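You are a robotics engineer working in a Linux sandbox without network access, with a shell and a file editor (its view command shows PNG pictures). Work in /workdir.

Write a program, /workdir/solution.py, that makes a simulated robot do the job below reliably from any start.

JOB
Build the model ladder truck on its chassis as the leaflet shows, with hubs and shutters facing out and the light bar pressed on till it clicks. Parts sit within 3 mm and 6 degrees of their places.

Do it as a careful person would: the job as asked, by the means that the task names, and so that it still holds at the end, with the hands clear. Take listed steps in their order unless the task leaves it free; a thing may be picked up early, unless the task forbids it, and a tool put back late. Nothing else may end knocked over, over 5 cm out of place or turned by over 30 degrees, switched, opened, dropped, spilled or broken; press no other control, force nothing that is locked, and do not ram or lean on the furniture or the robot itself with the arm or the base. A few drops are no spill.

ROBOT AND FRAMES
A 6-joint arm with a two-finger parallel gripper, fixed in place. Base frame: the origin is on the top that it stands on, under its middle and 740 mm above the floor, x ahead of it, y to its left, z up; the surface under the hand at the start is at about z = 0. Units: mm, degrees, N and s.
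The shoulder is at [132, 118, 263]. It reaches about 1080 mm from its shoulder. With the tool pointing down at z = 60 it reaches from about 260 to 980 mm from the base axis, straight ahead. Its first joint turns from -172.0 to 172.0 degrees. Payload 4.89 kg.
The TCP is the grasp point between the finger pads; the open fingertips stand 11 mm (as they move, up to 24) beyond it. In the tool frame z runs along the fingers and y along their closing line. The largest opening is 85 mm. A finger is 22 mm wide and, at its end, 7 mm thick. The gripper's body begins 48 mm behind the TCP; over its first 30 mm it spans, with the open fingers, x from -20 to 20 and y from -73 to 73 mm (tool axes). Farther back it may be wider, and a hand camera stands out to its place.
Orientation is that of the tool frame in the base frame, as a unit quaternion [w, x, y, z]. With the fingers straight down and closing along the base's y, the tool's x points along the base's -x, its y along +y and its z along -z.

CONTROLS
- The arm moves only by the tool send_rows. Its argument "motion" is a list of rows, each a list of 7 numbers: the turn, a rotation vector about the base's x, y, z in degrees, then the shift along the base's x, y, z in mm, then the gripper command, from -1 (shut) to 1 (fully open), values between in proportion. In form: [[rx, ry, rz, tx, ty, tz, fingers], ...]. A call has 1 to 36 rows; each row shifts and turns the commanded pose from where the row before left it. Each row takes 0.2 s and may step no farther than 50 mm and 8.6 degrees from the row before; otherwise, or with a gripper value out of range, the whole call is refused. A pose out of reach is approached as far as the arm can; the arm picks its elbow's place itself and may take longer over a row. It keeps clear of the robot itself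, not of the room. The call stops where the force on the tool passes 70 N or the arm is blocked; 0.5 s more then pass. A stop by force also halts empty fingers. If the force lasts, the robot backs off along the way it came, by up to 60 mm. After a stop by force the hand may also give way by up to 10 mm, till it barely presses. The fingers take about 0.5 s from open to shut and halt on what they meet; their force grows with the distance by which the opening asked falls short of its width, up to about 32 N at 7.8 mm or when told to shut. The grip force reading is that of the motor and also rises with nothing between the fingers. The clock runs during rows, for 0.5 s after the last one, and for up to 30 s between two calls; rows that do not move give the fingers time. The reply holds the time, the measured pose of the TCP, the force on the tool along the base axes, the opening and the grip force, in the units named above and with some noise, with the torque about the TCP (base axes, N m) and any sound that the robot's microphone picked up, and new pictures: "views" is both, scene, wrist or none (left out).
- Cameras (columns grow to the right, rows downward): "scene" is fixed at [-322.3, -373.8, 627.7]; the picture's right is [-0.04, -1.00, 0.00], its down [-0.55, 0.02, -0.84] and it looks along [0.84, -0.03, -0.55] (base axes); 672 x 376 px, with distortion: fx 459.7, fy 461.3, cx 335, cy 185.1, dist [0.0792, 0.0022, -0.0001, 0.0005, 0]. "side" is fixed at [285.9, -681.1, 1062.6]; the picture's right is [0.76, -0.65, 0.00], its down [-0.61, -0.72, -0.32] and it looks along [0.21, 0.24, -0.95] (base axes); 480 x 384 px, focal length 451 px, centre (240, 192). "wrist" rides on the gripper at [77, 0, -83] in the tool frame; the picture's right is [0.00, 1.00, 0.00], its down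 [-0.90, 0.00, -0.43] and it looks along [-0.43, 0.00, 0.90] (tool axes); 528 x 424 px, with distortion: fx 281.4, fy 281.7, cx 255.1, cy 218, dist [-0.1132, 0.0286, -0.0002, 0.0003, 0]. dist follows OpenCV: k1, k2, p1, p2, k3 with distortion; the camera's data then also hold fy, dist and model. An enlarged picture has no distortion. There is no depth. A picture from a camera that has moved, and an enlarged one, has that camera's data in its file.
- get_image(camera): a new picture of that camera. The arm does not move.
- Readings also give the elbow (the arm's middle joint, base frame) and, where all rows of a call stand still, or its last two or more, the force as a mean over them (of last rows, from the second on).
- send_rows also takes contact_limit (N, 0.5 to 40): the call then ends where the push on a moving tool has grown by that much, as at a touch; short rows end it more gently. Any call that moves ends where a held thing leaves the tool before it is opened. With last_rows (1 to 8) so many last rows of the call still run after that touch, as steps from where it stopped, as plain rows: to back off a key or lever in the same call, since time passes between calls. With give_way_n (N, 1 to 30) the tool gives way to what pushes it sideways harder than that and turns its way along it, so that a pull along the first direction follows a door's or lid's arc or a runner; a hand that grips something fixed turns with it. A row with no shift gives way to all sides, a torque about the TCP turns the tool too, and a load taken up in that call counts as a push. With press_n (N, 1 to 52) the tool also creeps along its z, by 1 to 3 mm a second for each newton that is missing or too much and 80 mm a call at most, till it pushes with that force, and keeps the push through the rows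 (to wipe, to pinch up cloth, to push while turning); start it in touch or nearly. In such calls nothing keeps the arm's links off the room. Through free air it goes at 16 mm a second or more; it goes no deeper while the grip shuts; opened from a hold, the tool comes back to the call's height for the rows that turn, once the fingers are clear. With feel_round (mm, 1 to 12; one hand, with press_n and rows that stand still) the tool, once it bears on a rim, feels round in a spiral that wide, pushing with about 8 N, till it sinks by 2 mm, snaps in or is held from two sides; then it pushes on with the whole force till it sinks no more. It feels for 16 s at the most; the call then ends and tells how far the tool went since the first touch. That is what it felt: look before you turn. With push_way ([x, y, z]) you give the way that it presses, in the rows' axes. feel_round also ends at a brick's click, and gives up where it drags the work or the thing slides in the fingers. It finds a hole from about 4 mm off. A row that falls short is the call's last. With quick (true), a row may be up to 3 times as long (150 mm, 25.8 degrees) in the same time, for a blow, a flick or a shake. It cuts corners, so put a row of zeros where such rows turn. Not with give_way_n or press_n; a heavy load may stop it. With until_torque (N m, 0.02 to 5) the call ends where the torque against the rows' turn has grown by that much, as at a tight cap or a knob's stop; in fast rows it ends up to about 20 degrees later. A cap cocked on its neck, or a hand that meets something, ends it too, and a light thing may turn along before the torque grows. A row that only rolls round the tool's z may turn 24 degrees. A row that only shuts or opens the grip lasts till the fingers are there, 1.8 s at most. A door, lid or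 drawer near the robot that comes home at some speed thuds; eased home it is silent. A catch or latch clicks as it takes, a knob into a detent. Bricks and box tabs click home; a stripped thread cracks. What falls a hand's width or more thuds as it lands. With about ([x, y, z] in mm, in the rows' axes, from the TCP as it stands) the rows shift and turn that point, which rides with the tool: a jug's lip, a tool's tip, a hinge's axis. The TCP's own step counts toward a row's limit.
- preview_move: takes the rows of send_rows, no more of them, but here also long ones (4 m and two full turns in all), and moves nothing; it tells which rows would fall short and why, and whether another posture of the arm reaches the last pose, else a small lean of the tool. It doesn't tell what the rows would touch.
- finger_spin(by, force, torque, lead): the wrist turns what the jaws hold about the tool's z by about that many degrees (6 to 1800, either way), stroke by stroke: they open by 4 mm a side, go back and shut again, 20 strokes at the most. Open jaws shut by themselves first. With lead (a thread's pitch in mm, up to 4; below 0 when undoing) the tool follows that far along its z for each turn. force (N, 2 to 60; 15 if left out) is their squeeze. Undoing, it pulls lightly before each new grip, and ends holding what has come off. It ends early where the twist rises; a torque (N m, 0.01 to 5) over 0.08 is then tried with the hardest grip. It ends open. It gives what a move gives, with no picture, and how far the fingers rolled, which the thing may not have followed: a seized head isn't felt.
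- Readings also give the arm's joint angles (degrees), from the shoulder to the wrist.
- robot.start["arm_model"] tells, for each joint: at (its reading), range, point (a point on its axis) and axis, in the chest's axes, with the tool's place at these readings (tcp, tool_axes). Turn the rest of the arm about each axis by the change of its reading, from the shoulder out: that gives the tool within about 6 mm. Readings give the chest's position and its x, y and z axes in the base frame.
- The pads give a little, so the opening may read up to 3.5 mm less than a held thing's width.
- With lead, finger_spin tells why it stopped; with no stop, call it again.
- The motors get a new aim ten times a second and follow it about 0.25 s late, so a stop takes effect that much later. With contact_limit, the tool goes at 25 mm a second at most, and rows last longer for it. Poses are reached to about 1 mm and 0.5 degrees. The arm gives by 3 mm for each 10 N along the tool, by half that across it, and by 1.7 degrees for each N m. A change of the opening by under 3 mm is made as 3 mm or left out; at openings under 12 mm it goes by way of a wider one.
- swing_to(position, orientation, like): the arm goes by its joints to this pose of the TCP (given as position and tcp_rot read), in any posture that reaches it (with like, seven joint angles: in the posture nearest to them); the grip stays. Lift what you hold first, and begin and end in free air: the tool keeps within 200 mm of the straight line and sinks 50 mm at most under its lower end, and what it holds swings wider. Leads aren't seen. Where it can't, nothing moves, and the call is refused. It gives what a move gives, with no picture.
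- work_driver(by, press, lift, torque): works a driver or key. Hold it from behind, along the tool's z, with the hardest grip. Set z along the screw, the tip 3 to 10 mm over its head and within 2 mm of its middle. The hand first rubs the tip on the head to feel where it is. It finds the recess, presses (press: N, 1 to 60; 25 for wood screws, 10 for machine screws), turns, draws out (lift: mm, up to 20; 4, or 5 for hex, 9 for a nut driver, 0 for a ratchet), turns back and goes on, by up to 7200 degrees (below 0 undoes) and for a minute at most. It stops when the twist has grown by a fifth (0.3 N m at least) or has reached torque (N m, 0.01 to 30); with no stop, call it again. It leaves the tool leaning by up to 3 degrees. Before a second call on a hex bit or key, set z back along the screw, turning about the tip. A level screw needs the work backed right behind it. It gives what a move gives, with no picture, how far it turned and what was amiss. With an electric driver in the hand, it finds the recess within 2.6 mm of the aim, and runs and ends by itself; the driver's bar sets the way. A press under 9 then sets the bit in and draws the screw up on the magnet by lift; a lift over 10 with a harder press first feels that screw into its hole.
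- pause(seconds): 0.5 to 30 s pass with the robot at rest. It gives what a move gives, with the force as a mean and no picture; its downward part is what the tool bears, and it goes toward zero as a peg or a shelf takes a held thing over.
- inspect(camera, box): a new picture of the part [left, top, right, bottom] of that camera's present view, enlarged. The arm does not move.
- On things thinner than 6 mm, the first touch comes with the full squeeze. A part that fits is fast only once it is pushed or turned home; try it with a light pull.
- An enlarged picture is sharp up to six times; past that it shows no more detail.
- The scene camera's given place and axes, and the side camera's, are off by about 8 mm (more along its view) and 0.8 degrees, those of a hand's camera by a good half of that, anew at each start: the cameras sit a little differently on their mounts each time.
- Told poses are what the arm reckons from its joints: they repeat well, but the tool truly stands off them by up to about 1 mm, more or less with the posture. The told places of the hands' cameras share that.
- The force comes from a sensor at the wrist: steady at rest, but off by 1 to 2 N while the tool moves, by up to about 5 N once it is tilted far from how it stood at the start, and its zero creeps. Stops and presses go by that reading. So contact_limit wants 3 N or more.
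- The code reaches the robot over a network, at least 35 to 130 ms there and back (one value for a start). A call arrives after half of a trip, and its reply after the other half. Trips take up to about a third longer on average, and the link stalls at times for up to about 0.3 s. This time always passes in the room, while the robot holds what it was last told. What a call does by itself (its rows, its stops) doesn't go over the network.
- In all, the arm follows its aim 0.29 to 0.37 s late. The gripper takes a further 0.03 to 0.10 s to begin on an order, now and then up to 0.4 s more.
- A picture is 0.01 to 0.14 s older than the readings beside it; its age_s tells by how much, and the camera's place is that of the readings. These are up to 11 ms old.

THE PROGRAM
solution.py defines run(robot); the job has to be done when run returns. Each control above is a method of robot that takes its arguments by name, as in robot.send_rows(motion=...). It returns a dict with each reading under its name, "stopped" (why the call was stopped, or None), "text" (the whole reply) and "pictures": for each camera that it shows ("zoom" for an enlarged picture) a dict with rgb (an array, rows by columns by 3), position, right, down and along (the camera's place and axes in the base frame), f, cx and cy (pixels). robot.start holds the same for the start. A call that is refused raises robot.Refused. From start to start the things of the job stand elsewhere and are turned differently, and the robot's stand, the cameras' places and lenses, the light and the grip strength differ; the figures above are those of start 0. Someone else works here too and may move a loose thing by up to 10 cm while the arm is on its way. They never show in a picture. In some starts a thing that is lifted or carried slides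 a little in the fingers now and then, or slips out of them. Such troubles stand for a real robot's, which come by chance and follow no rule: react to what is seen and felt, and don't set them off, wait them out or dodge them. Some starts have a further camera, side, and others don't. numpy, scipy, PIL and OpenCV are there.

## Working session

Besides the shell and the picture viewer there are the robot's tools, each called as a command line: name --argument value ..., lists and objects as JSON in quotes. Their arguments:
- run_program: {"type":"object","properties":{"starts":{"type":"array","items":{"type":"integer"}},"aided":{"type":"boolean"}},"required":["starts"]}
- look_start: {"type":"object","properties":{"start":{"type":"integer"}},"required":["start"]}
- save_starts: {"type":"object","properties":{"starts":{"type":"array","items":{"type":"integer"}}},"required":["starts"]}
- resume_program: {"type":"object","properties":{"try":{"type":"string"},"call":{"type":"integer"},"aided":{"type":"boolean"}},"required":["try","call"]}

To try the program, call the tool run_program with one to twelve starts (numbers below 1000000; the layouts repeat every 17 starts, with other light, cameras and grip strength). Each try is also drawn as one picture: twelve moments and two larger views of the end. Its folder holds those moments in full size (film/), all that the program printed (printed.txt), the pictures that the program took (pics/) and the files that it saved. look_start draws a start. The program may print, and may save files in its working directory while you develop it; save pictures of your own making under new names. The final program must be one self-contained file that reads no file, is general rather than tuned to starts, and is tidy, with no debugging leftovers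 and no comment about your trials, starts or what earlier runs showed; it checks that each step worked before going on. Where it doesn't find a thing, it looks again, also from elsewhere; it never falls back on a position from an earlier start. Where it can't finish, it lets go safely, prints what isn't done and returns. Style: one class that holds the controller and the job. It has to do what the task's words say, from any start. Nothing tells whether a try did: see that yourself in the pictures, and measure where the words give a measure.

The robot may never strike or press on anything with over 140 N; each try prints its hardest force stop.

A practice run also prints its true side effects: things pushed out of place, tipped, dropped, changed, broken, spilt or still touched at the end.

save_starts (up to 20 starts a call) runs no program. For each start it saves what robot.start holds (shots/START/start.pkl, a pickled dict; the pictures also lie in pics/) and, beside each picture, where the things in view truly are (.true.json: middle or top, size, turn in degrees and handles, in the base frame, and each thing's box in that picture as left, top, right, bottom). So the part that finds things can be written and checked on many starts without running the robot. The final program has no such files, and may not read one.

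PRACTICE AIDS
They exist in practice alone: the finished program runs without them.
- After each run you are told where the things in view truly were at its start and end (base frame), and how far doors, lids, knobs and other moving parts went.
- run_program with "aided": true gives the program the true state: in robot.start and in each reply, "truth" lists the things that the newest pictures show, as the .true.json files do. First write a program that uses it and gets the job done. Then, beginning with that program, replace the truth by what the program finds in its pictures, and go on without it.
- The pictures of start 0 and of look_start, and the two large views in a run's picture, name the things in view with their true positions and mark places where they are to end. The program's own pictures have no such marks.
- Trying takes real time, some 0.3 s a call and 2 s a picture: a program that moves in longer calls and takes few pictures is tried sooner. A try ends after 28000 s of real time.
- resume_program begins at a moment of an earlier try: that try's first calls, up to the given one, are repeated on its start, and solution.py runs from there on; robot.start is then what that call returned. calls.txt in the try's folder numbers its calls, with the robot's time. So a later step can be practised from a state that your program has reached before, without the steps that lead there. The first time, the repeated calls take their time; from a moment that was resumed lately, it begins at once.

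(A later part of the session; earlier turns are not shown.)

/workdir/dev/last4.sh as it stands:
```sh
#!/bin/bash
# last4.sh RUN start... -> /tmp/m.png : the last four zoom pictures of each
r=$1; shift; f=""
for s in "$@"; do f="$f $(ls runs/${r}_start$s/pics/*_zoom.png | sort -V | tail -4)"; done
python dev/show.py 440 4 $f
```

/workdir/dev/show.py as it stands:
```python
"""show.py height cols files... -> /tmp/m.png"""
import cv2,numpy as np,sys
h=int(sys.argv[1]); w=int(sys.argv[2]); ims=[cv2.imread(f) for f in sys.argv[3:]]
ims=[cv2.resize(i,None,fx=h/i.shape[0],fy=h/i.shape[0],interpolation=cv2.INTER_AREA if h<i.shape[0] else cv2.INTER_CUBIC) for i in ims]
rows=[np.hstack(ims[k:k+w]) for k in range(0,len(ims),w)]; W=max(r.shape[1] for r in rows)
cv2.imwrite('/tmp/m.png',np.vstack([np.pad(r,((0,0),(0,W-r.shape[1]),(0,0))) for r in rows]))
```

View /tmp/m1.png

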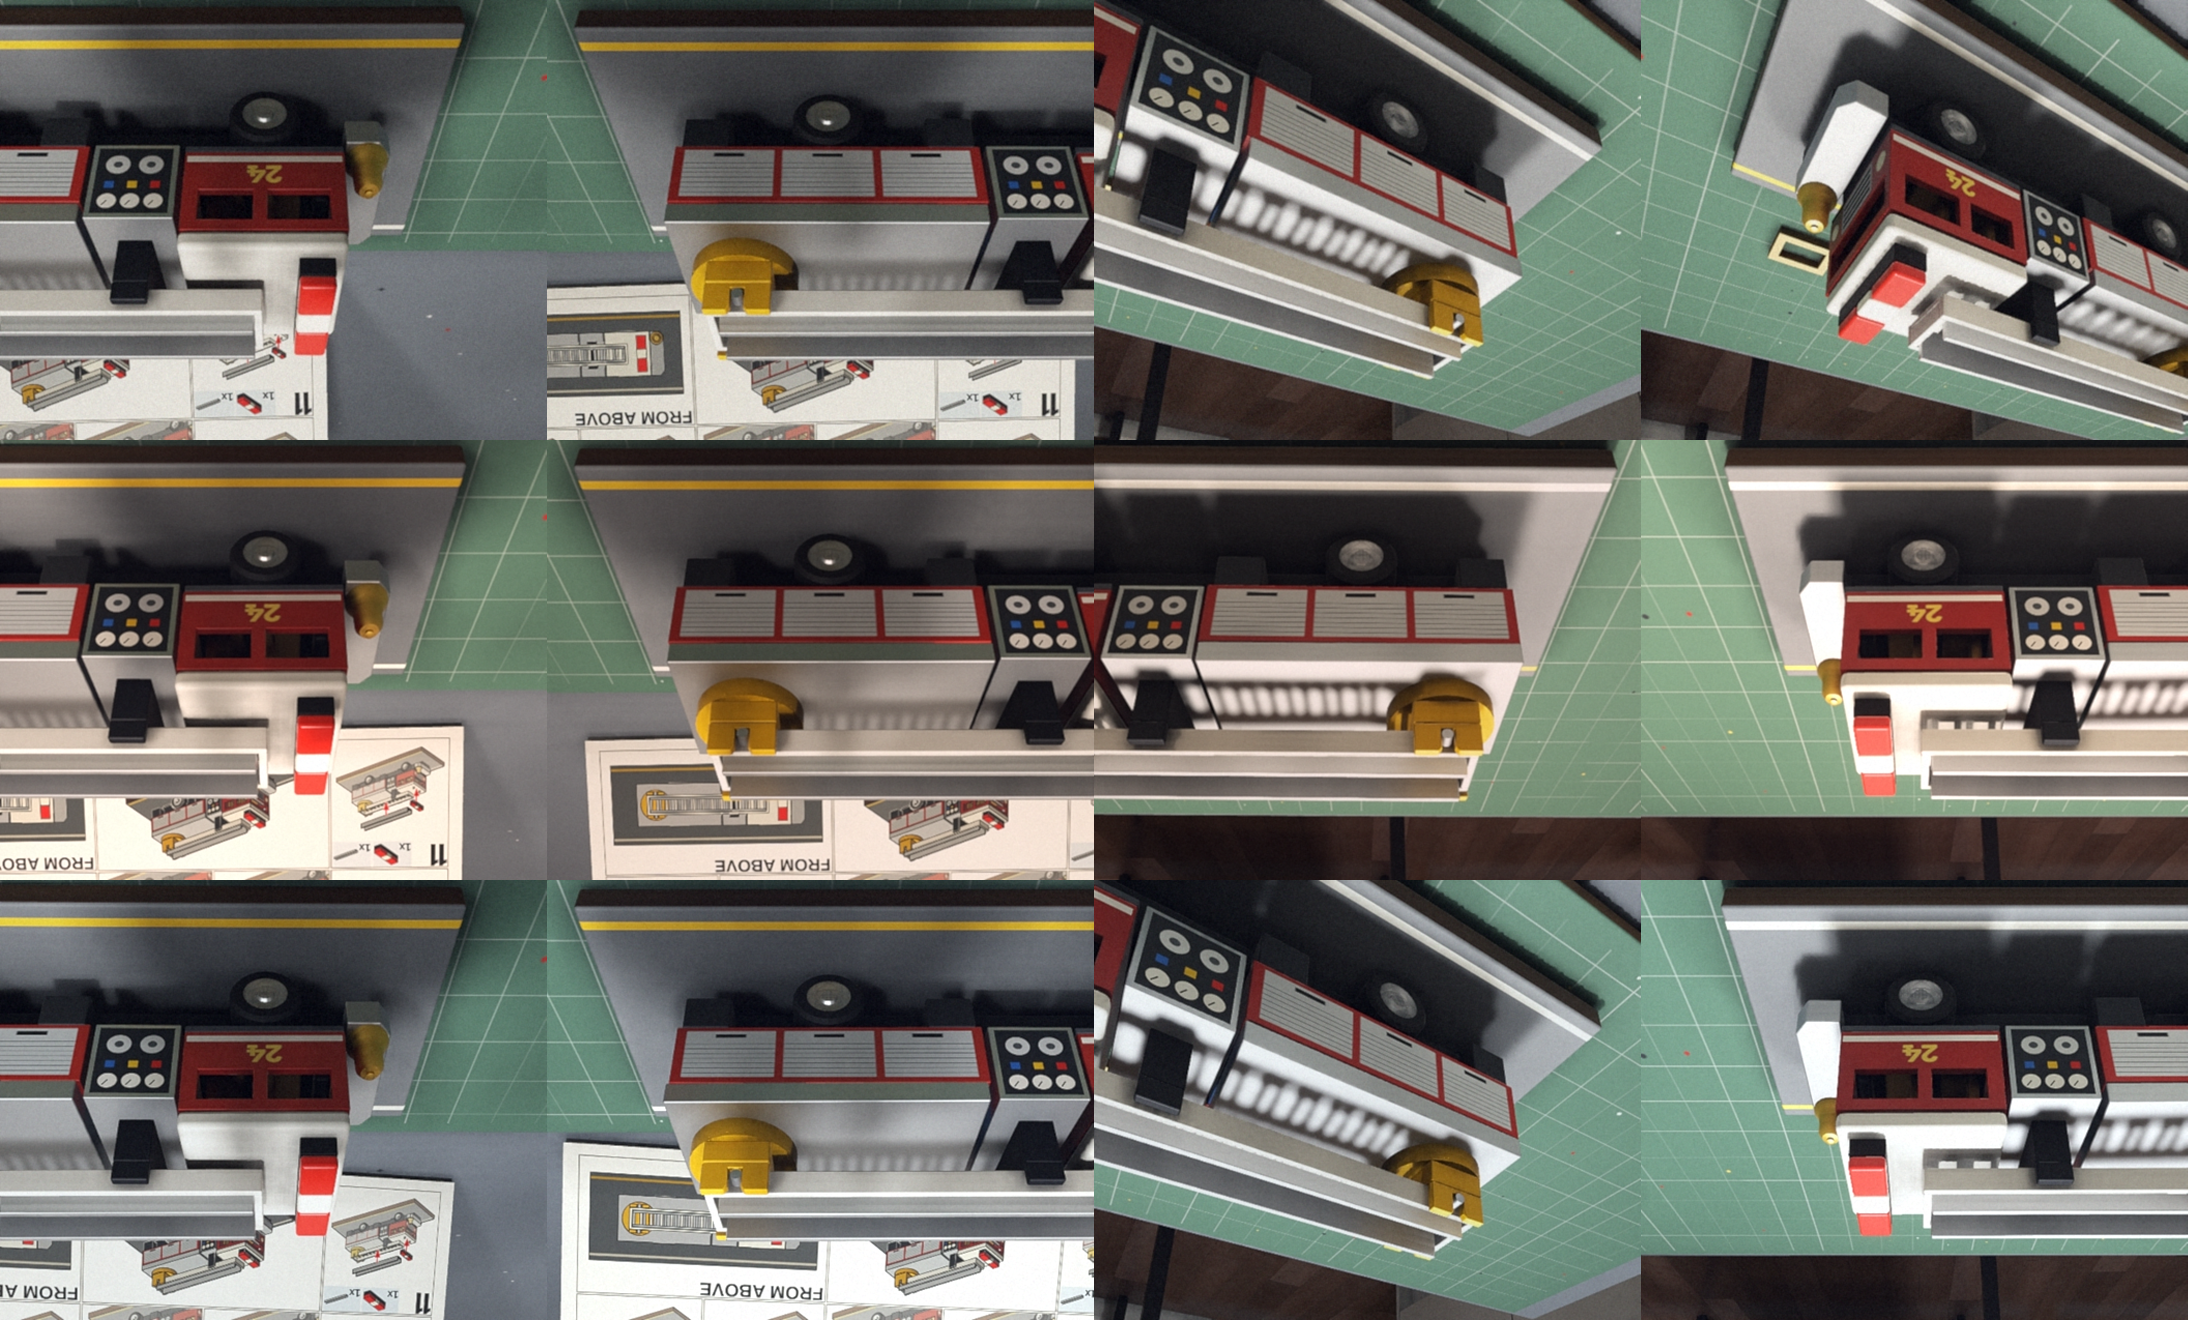

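View /tmp/m2.png

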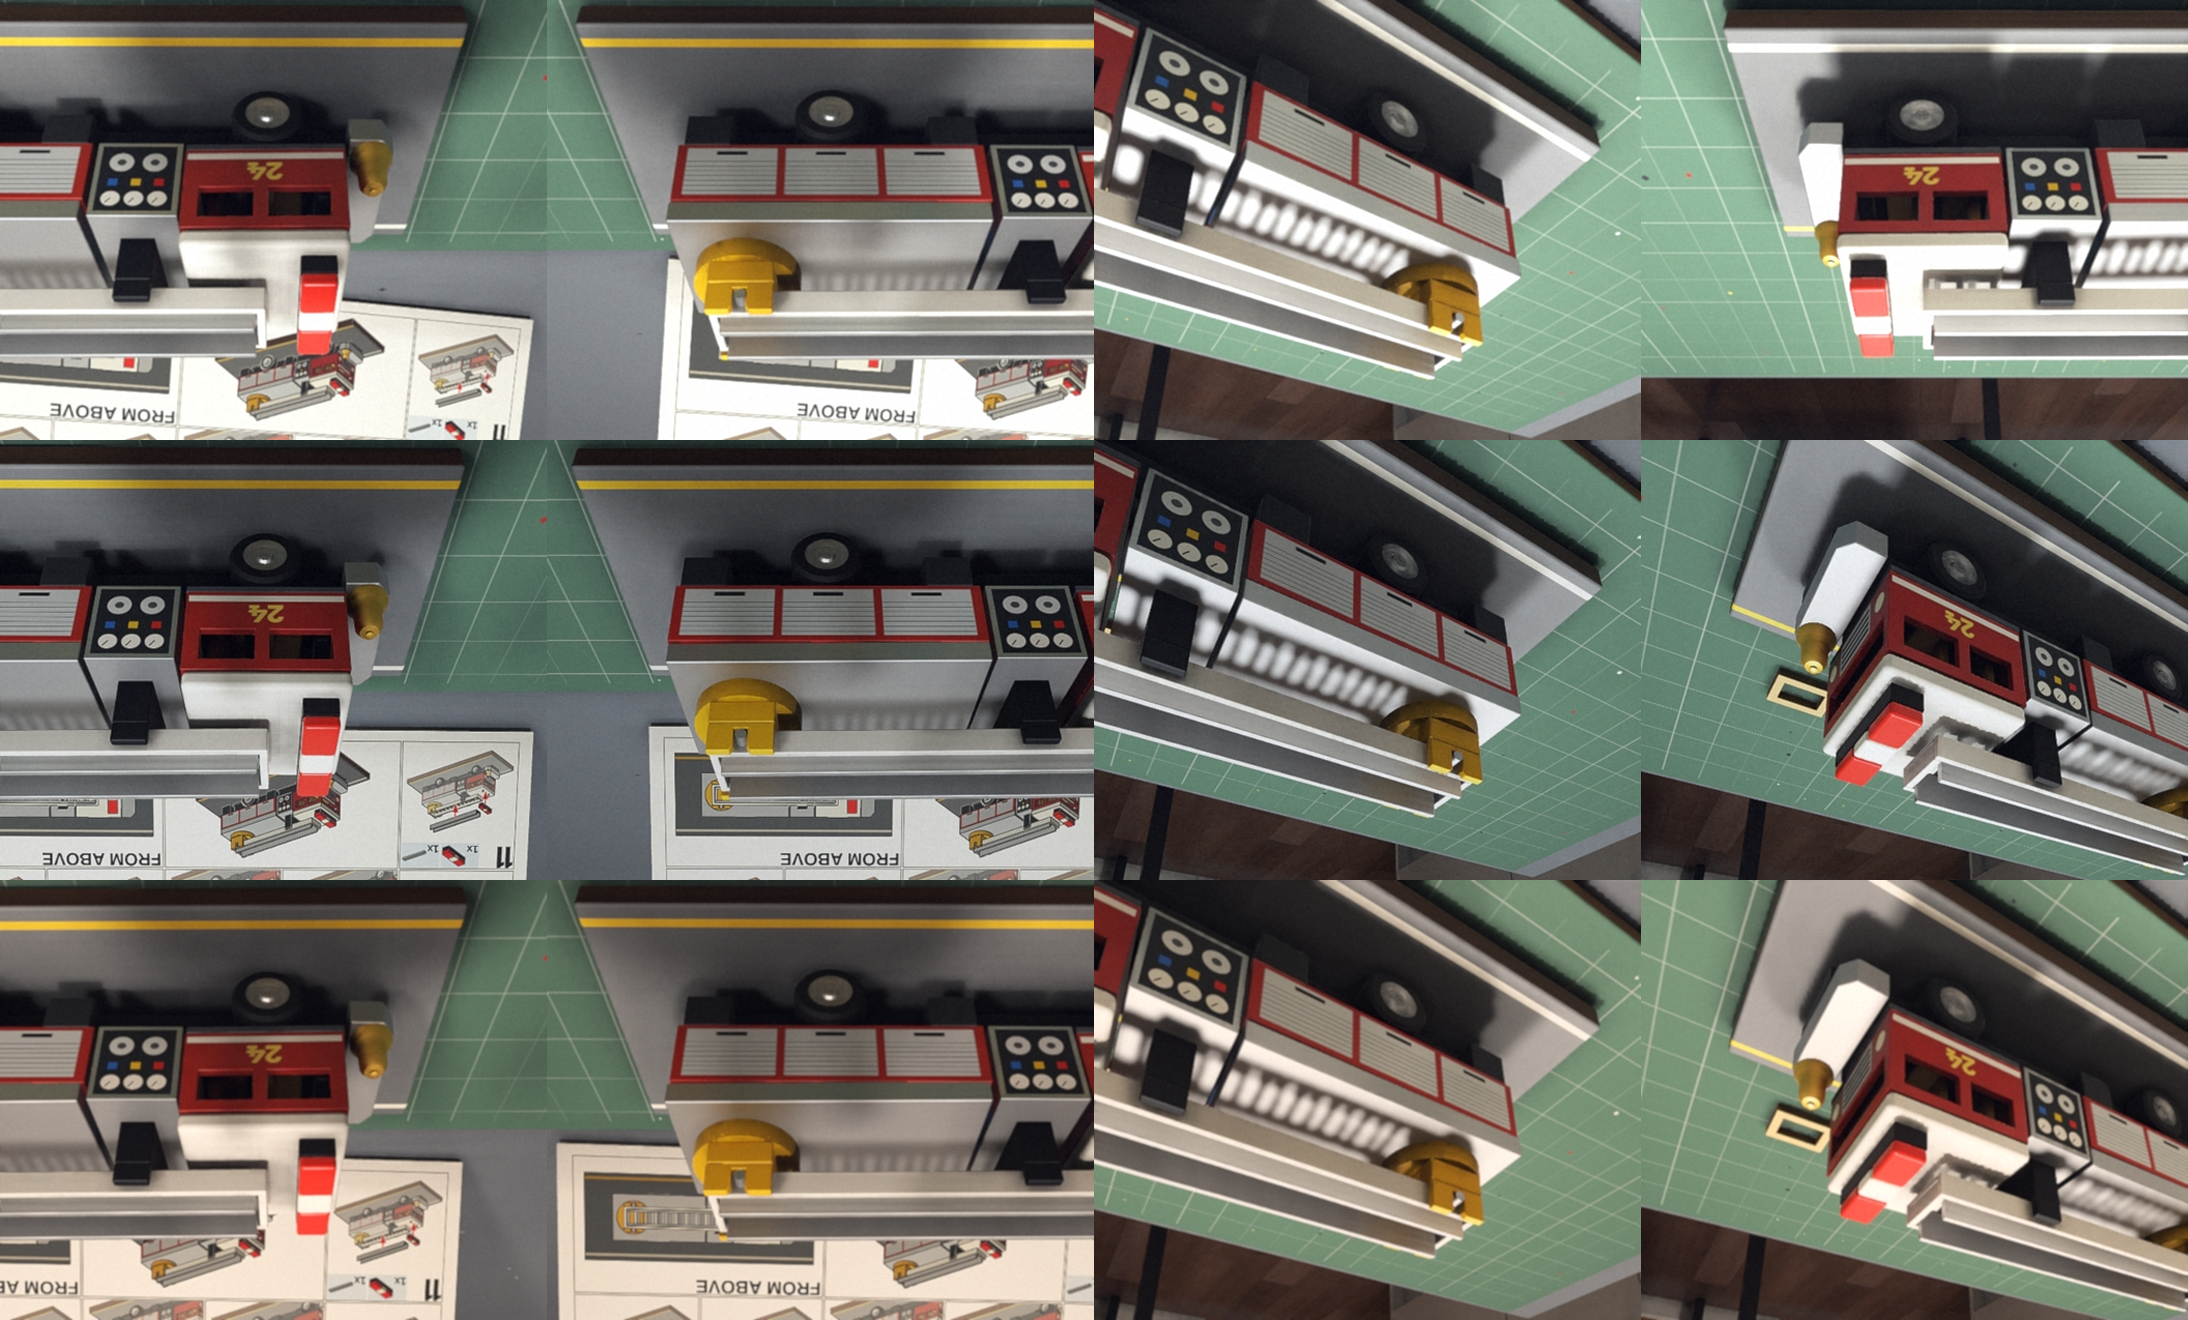

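View /workdir/runs/041_start5111/film.png

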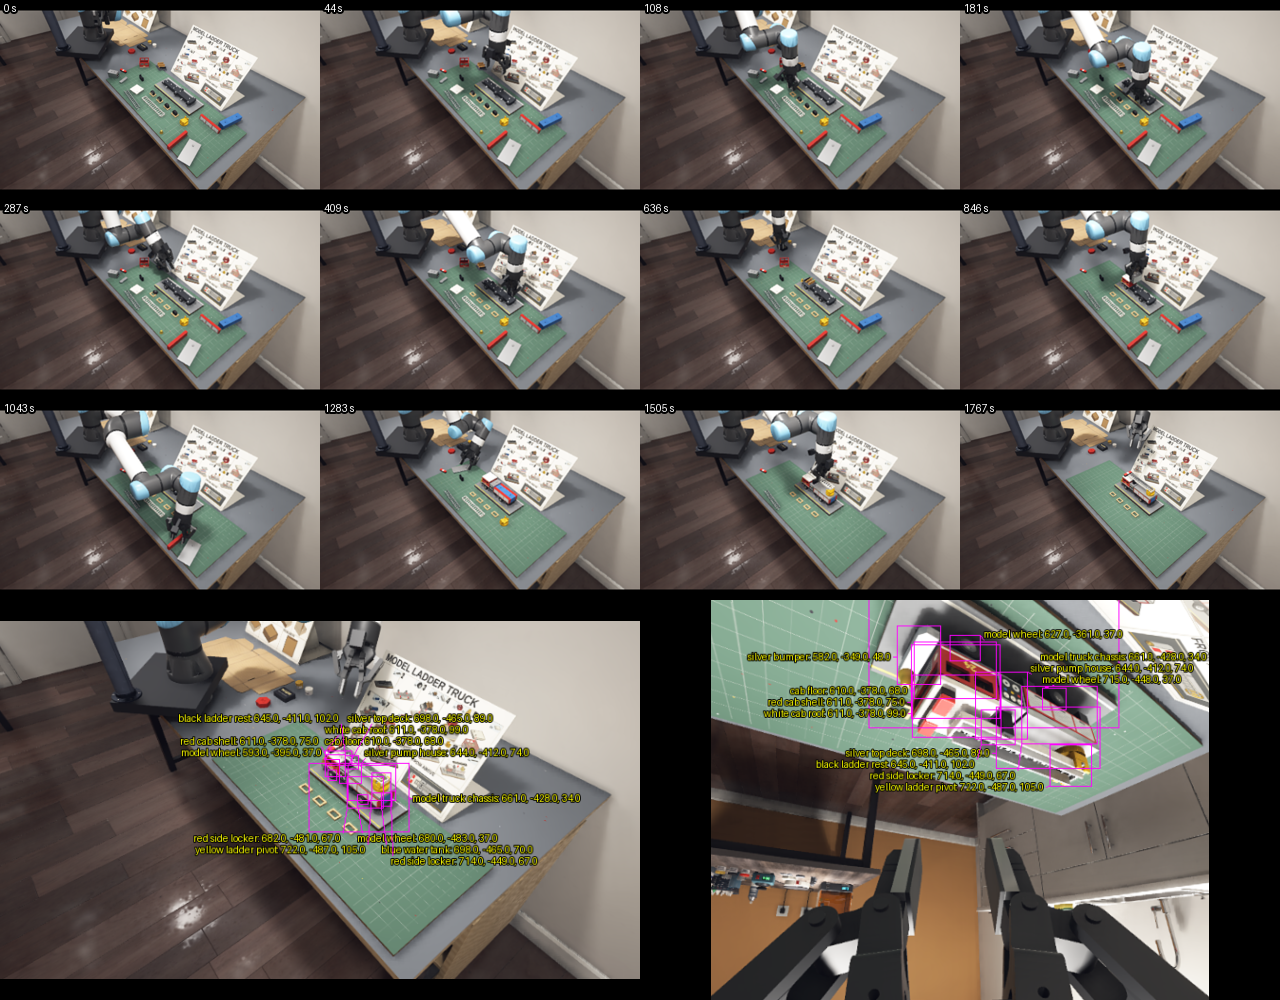

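```bash
cd /workdir; cat > dev/t_truth.py <<'E'
import numpy as np
# chassis x y yaw; 4 wheels; bumper floor shell roof house tank locker locker deck pivot rest
D={
5100:"604 -330 -44;658 -350;536 -297;625 -384;569 -263;523 -252;552 -280;552 -280;551 -280;586 -314;641 -367;625 -382;657 -351;641 -367;663 -389;586 -314",
5102:"590 -428 -45;522 -394;556 -361;610 -482;643 -449;511 -349;539 -378;539 -378;538 -378;573 -412;627 -465;611 -481;642 -449;626 -465;649 -487;573 -412",
5104:"590 -358 -45;522 -323;556 -290;610 -411;643 -378;511 -278;539 -307;539 -307;539 -306;573 -341;627 -394;642 -378;611 -411;626 -394;649 -416;573 -341",
5106:"770 114 0;698 90;698 137;822 90;822 137;658 114;698 114;698 114;699 114;746 114;823 114;822 136;822 91;823 114;855 114;746 113",
5107:"661 -428 -45;593 -394;626 -361;680 -483;714 -449;582 -349;610 -378;610 -378;610 -378;643 -411;698 -466;713 -449;682 -481;698 -466;720 -488;643 -411",
5112:"625 -393 -45;558 -359;591 -325;645 -447;679 -413;546 -314;574 -342;574 -342;574 -342;608 -376;662 -430;678 -414;646 -446;662 -430;685 -452;608 -376",
5103:"590 -429 -45;522 -395;556 -361;610 -482;643 -449;511 -349;539 -377;539 -377;539 -378;573 -412;627 -466;611 -482;642 -449;628 -466;650 -488;573 -412",
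5105:"590 -429 -45;522 -395;556 -361;610 -482;643 -449;511 -349;539 -377;540 -378;540 -378;573 -412;627 -466;642 -449;611 -481;627 -465;649 -487;573 -412",
5108:"519 -358 -45;451 -324;485 -290;539 -411;573 -378;440 -278;468 -307;468 -307;468 -307;502 -341;556 -395;540 -410;572 -379;556 -395;580 -418;502 -340",
5109:"590 -358 -45;522 -323;556 -289;609 -412;644 -377;511 -278;539 -307;539 -307;539 -307;573 -341;627 -394;611 -410;643 -379;628 -395;651 -417;573 -340",
5110:"661 -428 -45;593 -394;627 -361;680 -482;714 -449;581 -349;610 -377;609 -377;609 -377;644 -411;697 -465;713 -449;681 -481;697 -464;720 -486;644 -411",
5111:"661 -428 -45;593 -395;627 -361;680 -483;715 -448;582 -349;610 -378;611 -378;611 -378;644 -412;698 -465;714 -449;682 -481;698 -465;722 -487;645 -411"}
N="w w w w bumper floor shell roof house tank locker locker deck pivot rest".split()
S=dict(w=[(x,y) for x in(-72,52) for y in(24,-24)],bumper=[(-112,0)],floor=[(-72,0)],shell=[(-72,0)],roof=[(-72,0)],house=[(-24,0)],tank=[(52,0)],locker=[(52,22.3),(52,-22.3)],deck=[(52,0)],pivot=[(84,0)],rest=[(-24,0)])
for k,v in D.items():
    r=[np.array(x.split(),float) for x in v.split(';')]; a=np.radians(r[0][2]); R=np.array([[np.cos(a),-np.sin(a)],[np.sin(a),np.cos(a)]])
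    d=[min(np.linalg.norm((p-r[0][:2])@R-s) for s in S[n]) for n,p in zip(N,r[1:])]
    print(k,'worst %.1f'%max(d),N[int(np.argmax(d))])
E
python dev/t_truth.py
```

```text
5100 worst 1.6 pivot
5102 worst 1.4 roof
5104 worst 1.5 pivot
5106 worst 1.0 w
5107 worst 1.5 w
5112 worst 0.9 w
5103 worst 1.3 deck
5105 worst 1.5 pivot
5108 worst 1.7 pivot
5109 worst 1.7 pivot
5110 worst 1.5 pivot
5111 worst 1.7 pivot
```

run_program --starts '[5113,5114,5115,5116,5118]' --aided false

```text
start 5113: the program ran to its end; ended at 1291 s after 886 calls; force stops 0; side effects: none; picture: runs/042_start5113/film.png
truly, at the start (base frame, mm): model truck chassis middle [554.0, -322.0, 34.0], turned -45.0 degrees; model wheel middle [415.0, -329.0, 23.0], turned -45.0 degrees; model wheel middle [459.0, -372.0, 23.0], turned -45.0 degrees; model wheel middle [503.0, -416.0, 23.0], turned -45.0 degrees; model wheel middle [547.0, -460.0, 23.0], turned -45.0 degrees; silver bumper middle [325.0, -194.0, 18.0], turned 128.0 degrees; cab floor middle [292.0, -70.0, 24.0], turned 50.0 degrees; red cab shell middle [233.0, -230.0, 28.0], turned -112.0 degrees; white cab roof middle [418.0, -118.0, 18.0], turned -37.0 degrees; silver pump house middle [315.0, -414.0, 30.0], turned 3.0 degrees; blue water tank middle [841.0, -498.0, 26.0], turned 171.0 degrees; red side locker middle [715.0, -508.0, 23.0], turned -45.0 degrees; red side locker middle [681.0, -542.0, 23.0], turned -45.0 degrees; silver top deck middle [632.0, -592.0, 17.0], turned -45.0 degrees; yellow ladder pivot middle [554.0, -649.0, 24.0], turned -143.0 degrees; black ladder rest middle [207.0, -144.0, 22.0], turned 19.0 degrees
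truly, at the end (base frame, mm): model truck chassis middle [554.0, -322.0, 34.0], turned -45.0 degrees; model wheel middle [487.0, -288.0, 37.0], turned -45.0 degrees; model wheel middle [520.0, -255.0, 37.0], turned 135.0 degrees; model wheel middle [574.0, -376.0, 37.0], turned 135.0 degrees; model wheel middle [608.0, -343.0, 37.0], turned -45.0 degrees; silver bumper middle [475.0, -243.0, 48.0], turned -45.0 degrees; cab floor middle [503.0, -271.0, 68.0], turned -45.0 degrees; red cab shell middle [503.0, -271.0, 75.0], turned -45.0 degrees; white cab roof middle [503.0, -271.0, 99.0], turned -45.0 degrees; silver pump house middle [537.0, -306.0, 74.0], turned -45.0 degrees; blue water tank middle [591.0, -360.0, 70.0], turned 135.0 degrees; red side locker middle [607.0, -343.0, 67.0], turned 135.0 degrees; red side locker middle [575.0, -375.0, 67.0], turned -45.0 degrees; silver top deck middle [591.0, -360.0, 89.0], turned -45.0 degrees; yellow ladder pivot middle [614.0, -383.0, 105.0], turned 134.0 degrees; black ladder rest middle [537.0, -305.0, 102.0], turned 135.0 degrees
The truck is built.

start 5114: the program ran to its end; ended at 1367 s after 895 calls; force stops 0; side effects: none; picture: runs/042_start5114/film.png
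truly, at the start (base frame, mm): model truck chassis middle [590.0, -428.0, 34.0], turned -45.0 degrees; model wheel middle [450.0, -435.0, 23.0], turned -45.0 degrees; model wheel middle [494.0, -479.0, 23.0], turned -45.0 degrees; model wheel middle [538.0, -522.0, 23.0], turned -45.0 degrees; model wheel middle [582.0, -566.0, 23.0], turned -45.0 degrees; silver bumper middle [476.0, -281.0, 18.0], turned -45.0 degrees; cab floor middle [416.0, -232.0, 24.0], turned -45.0 degrees; red cab shell middle [349.0, -298.0, 28.0], turned -45.0 degrees; white cab roof middle [289.0, -387.0, 18.0], turned 158.0 degrees; silver pump house middle [213.0, -274.0, 30.0], turned 104.0 degrees; blue water tank middle [839.0, -599.0, 26.0], turned -74.0 degrees; red side locker middle [750.0, -614.0, 23.0], turned -45.0 degrees; red side locker middle [715.0, -638.0, 23.0], turned -56.0 degrees; silver top deck middle [667.0, -698.0, 17.0], turned -45.0 degrees; yellow ladder pivot middle [559.0, -714.0, 24.0], turned -118.0 degrees; black ladder rest middle [345.0, -178.0, 22.0], turned -3.0 degrees
truly, at the end (base frame, mm): model truck chassis middle [590.0, -429.0, 34.0], turned -45.0 degrees; model wheel middle [522.0, -394.0, 37.0], turned -45.0 degrees; model wheel middle [556.0, -361.0, 37.0], turned 135.0 degrees; model wheel middle [610.0, -482.0, 37.0], turned 135.0 degrees; model wheel middle [643.0, -449.0, 37.0], turned -45.0 degrees; silver bumper middle [511.0, -349.0, 48.0], turned -47.0 degrees; cab floor middle [539.0, -378.0, 68.0], turned -46.0 degrees; red cab shell middle [540.0, -378.0, 75.0], turned -46.0 degrees; white cab roof middle [540.0, -378.0, 99.0], turned -46.0 degrees; silver pump house middle [573.0, -412.0, 74.0], turned 133.0 degrees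; blue water tank middle [627.0, -466.0, 70.0], turned 135.0 degrees; red side locker middle [643.0, -450.0, 67.0], turned 135.0 degrees; red side locker middle [611.0, -481.0, 67.0], turned -45.0 degrees; silver top deck middle [627.0, -466.0, 89.0], turned -45.0 degrees; yellow ladder pivot middle [650.0, -489.0, 105.0], turned -45.0 degrees; black ladder rest middle [572.0, -412.0, 102.0], turned 134.0 degrees
The truck is built.

start 5115: the program ran to its end; ended at 1312 s after 931 calls; force stops 0; side effects: none; picture: runs/042_start5115/film.png
truly, at the start (base frame, mm): model truck chassis middle [554.0, -393.0, 34.0], turned -45.0 degrees; model wheel middle [415.0, -399.0, 23.0], turned -45.0 degrees; model wheel middle [459.0, -443.0, 23.0], turned -45.0 degrees; model wheel middle [503.0, -487.0, 23.0], turned -45.0 degrees; model wheel middle [547.0, -531.0, 23.0], turned -45.0 degrees; silver bumper middle [458.0, -223.0, 18.0], turned 170.0 degrees; cab floor middle [380.0, -197.0, 24.0], turned -45.0 degrees; red cab shell middle [183.0, -282.0, 28.0], turned 139.0 degrees; white cab roof middle [253.0, -391.0, 18.0], turned 153.0 degrees; silver pump house middle [337.0, -99.0, 30.0], turned 8.0 degrees; blue water tank middle [801.0, -546.0, 26.0], turned 53.0 degrees; red side locker middle [715.0, -579.0, 23.0], turned -45.0 degrees; red side locker middle [681.0, -613.0, 23.0], turned -45.0 degrees; silver top deck middle [668.0, -714.0, 17.0], turned -43.0 degrees; yellow ladder pivot middle [583.0, -732.0, 24.0], turned 85.0 degrees; black ladder rest middle [330.0, -361.0, 22.0], turned 81.0 degrees
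truly, at the end (base frame, mm): model truck chassis middle [555.0, -393.0, 34.0], turned -45.0 degrees; model wheel middle [487.0, -359.0, 37.0], turned -45.0 degrees; model wheel middle [520.0, -326.0, 37.0], turned 135.0 degrees; model wheel middle [574.0, -447.0, 37.0], turned 135.0 degrees; model wheel middle [608.0, -413.0, 37.0], turned -45.0 degrees; silver bumper middle [475.0, -314.0, 48.0], turned -45.0 degrees; cab floor middle [504.0, -342.0, 68.0], turned -45.0 degrees; red cab shell middle [504.0, -343.0, 75.0], turned -45.0 degrees; white cab roof middle [504.0, -343.0, 99.0], turned -45.0 degrees; silver pump house middle [537.0, -376.0, 74.0], turned -45.0 degrees; blue water tank middle [591.0, -430.0, 70.0], turned -45.0 degrees; red side locker middle [576.0, -446.0, 67.0], turned -45.0 degrees; red side locker middle [607.0, -414.0, 67.0], turned 135.0 degrees; silver top deck middle [591.0, -430.0, 89.0], turned -45.0 degrees; yellow ladder pivot middle [613.0, -452.0, 105.0], turned 135.0 degrees; black ladder rest middle [537.0, -376.0, 102.0], turned -45.0 degrees
At the locker: the locker has slipped out of the fingers.
The truck is built.

start 5116: the program ran to its end; ended at 1447 s after 965 calls; force stops 0; side effects: none; picture: runs/042_start5116/film.png
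truly, at the start (base frame, mm): model truck chassis middle [625.0, -393.0, 34.0], turned -45.0 degrees; model wheel middle [486.0, -399.0, 23.0], turned -45.0 degrees; model wheel middle [530.0, -443.0, 23.0], turned -45.0 degrees; model wheel middle [573.0, -487.0, 23.0], turned -45.0 degrees; model wheel middle [617.0, -531.0, 23.0], turned -45.0 degrees; silver bumper middle [452.0, -269.0, 18.0], turned 102.0 degrees; cab floor middle [343.0, -173.0, 24.0], turned 7.0 degrees; red cab shell middle [365.0, -349.0, 28.0], turned 135.0 degrees; white cab roof middle [480.0, -153.0, 18.0], turned 72.0 degrees; silver pump house middle [305.0, -395.0, 30.0], turned 129.0 degrees; blue water tank middle [884.0, -564.0, 26.0], turned -165.0 degrees; red side locker middle [786.0, -579.0, 23.0], turned -45.0 degrees; red side locker middle [752.0, -613.0, 23.0], turned -45.0 degrees; silver top deck middle [646.0, -659.0, 17.0], turned -136.0 degrees; yellow ladder pivot middle [711.0, -739.0, 24.0], turned 4.0 degrees; black ladder rest middle [361.0, -452.0, 22.0], turned -25.0 degrees
truly, at the end (base frame, mm): model truck chassis middle [625.0, -393.0, 34.0], turned -45.0 degrees; model wheel middle [558.0, -359.0, 37.0], turned -45.0 degrees; model wheel middle [591.0, -326.0, 37.0], turned 135.0 degrees; model wheel middle [645.0, -447.0, 37.0], turned 135.0 degrees; model wheel middle [679.0, -413.0, 37.0], turned -45.0 degrees; silver bumper middle [546.0, -314.0, 48.0], turned -45.0 degrees; cab floor middle [574.0, -342.0, 68.0], turned -45.0 degrees; red cab shell middle [574.0, -343.0, 75.0], turned -45.0 degrees; white cab roof middle [574.0, -342.0, 99.0], turned -45.0 degrees; silver pump house middle [608.0, -376.0, 74.0], turned 135.0 degrees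; blue water tank middle [662.0, -430.0, 70.0], turned -45.0 degrees; red side locker middle [678.0, -414.0, 67.0], turned 135.0 degrees; red side locker middle [646.0, -446.0, 67.0], turned -45.0 degrees; silver top deck middle [661.0, -430.0, 89.0], turned -45.0 degrees; yellow ladder pivot middle [684.0, -452.0, 105.0], turned -45.0 degrees; black ladder rest middle [608.0, -376.0, 102.0], turned 135.0 degrees
At the bumper: the bumper is not where it was.
The truck is built.

start 5118: the program ran to its end; ended at 1218 s after 871 calls; force stops 0; side effects: none; picture: runs/042_start5118/film.png
truly, at the start (base frame, mm): model truck chassis middle [590.0, -358.0, 34.0], turned -45.0 degrees; model wheel middle [450.0, -364.0, 23.0], turned -45.0 degrees; model wheel middle [494.0, -408.0, 23.0], turned -45.0 degrees; model wheel middle [538.0, -452.0, 23.0], turned -45.0 degrees; model wheel middle [582.0, -496.0, 23.0], turned -45.0 degrees; silver bumper middle [447.0, -215.0, 18.0], turned -23.0 degrees; cab floor middle [409.0, -93.0, 24.0], turned -95.0 degrees; red cab shell middle [271.0, -155.0, 28.0], turned -153.0 degrees; white cab roof middle [336.0, -231.0, 18.0], turned 115.0 degrees; silver pump house middle [409.0, -287.0, 30.0], turned -45.0 degrees; blue water tank middle [848.0, -508.0, 26.0], turned -9.0 degrees; red side locker middle [784.0, -586.0, 23.0], turned -33.0 degrees; red side locker middle [712.0, -508.0, 23.0], turned 41.0 degrees; silver top deck middle [667.0, -627.0, 17.0], turned -45.0 degrees; yellow ladder pivot middle [559.0, -623.0, 24.0], turned -4.0 degrees; black ladder rest middle [346.0, -321.0, 22.0], turned -42.0 degrees
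truly, at the end (base frame, mm): model truck chassis middle [590.0, -358.0, 34.0], turned -45.0 degrees; model wheel middle [522.0, -324.0, 37.0], turned -45.0 degrees; model wheel middle [556.0, -290.0, 37.0], turned 135.0 degrees; model wheel middle [610.0, -411.0, 37.0], turned 135.0 degrees; model wheel middle [643.0, -378.0, 37.0], turned -45.0 degrees; silver bumper middle [511.0, -279.0, 48.0], turned -45.0 degrees; cab floor middle [539.0, -307.0, 68.0], turned -45.0 degrees; red cab shell middle [539.0, -307.0, 75.0], turned -45.0 degrees; white cab roof middle [538.0, -307.0, 99.0], turned -45.0 degrees; silver pump house middle [573.0, -341.0, 74.0], turned 135.0 degrees; blue water tank middle [626.0, -394.0, 70.0], turned -45.0 degrees; red side locker middle [611.0, -411.0, 67.0], turned -45.0 degrees; red side locker middle [642.0, -378.0, 67.0], turned 135.0 degrees; silver top deck middle [626.0, -394.0, 89.0], turned -45.0 degrees; yellow ladder pivot middle [649.0, -417.0, 105.0], turned -45.0 degrees; black ladder rest middle [573.0, -342.0, 102.0], turned -45.0 degrees
The truck is built.
```

```bash
cd /workdir; dev/last4.sh 042 5113 5114 5115; cp /tmp/m.png /tmp/m1.png; dev/last4.sh 042 5116 5118; cp /tmp/m.png /tmp/m2.png
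python - <<'E'
s=open('dev/t_truth.py').read()
s=s.replace('D={\n','''D={
5113:"554 -322 -45;487 -288;520 -255;574 -376;608 -343;475 -243;503 -271;503 -271;503 -271;537 -306;591 -360;607 -343;575 -375;591 -360;614 -383;537 -305",
5114:"590 -429 -45;522 -394;556 -361;610 -482;643 -449;511 -349;539 -378;540 -378;540 -378;573 -412;627 -466;643 -450;611 -481;627 -466;650 -489;572 -412",
5115:"555 -393 -45;487 -359;520 -326;574 -447;608 -413;475 -314;504 -342;504 -343;504 -343;537 -376;591 -430;576 -446;607 -414;591 -430;613 -452;537 -376",
5116:"625 -393 -45;558 -359;591 -326;645 -447;679 -413;546 -314;574 -342;574 -343;574 -342;608 -376;662 -430;678 -414;646 -446;661 -430;684 -452;608 -376",
5118:"590 -358 -45;522 -324;556 -290;610 -411;643 -378;511 -279;539 -307;539 -307;538 -307;573 -341;626 -394;611 -411;642 -378;626 -394;649 -417;573 -342",
''')
exec(s)
E
echo; cat runs/04[012]_*/printed.txt | sed 's/.*: //' | sort | uniq -c; echo "tries with slips: $(grep -l slipped runs/04[012]_*/printed.txt | wc -l), slips: $(cat runs/04[012]_*/printed.txt | grep -c slipped)"; echo "tries with moved: $(grep -l 'not where' runs/04[012]_*/printed.txt | wc -l)"; cmp solution.py dev/final_v2.txt && cmp solution.py runs/042_start5118/solution.py && echo "final file unchanged"; grep -n "^import\|^from\|^class\|^def run" solution.py; grep -n -i "trial\|start [0-9]\|run 0\|debug\|TODO" solution.py
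```

```text
5113 worst 1.7 pivot
5114 worst 1.1 w
5115 worst 1.5 pivot
5116 worst 0.9 shell
5118 worst 1.1 locker
5100 worst 1.6 pivot
5102 worst 1.4 roof
5104 worst 1.5 pivot
5106 worst 1.0 w
5107 worst 1.5 w
5112 worst 0.9 w
5103 worst 1.3 deck
5105 worst 1.5 pivot
5108 worst 1.7 pivot
5109 worst 1.7 pivot
5110 worst 1.5 pivot
5111 worst 1.7 pivot

     17 The truck is built.
      1 the bell is not where it was.
      4 the bumper is not where it was.
      1 the cab floor has slipped out of the fingers.
      1 the cab floor is not where it was.
      4 the cab roof has slipped out of the fingers.
      3 the cab roof is not where it was.
      1 the locker does not go on.
      8 the locker has slipped out of the fingers.
      1 the truck is not where it was.
      1 the upper ladder has slipped out of the fingers.
      3 the wheel has slipped out of the fingers.
tries with slips: 8, slips: 17
tries with moved: 10
final file unchanged
7:import itertools
8:from types import SimpleNamespace as Record
10:import cv2
11:import numpy as np
12:from scipy import ndimage
13:from scipy.spatial.transform import Rotation
1558:class TruckBuilder:
2438:def run(robot):
1655:        lift, todo = np.zeros(len(line)), np.arange(len(line))
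1656:        while len(todo) and lift.max() < 320:
1657:            todo = todo[clearance(with_arm(raised(line[todo], lift[todo]), load), obstacles, margin) < margin]
1658:            lift[todo] += 8.0
```

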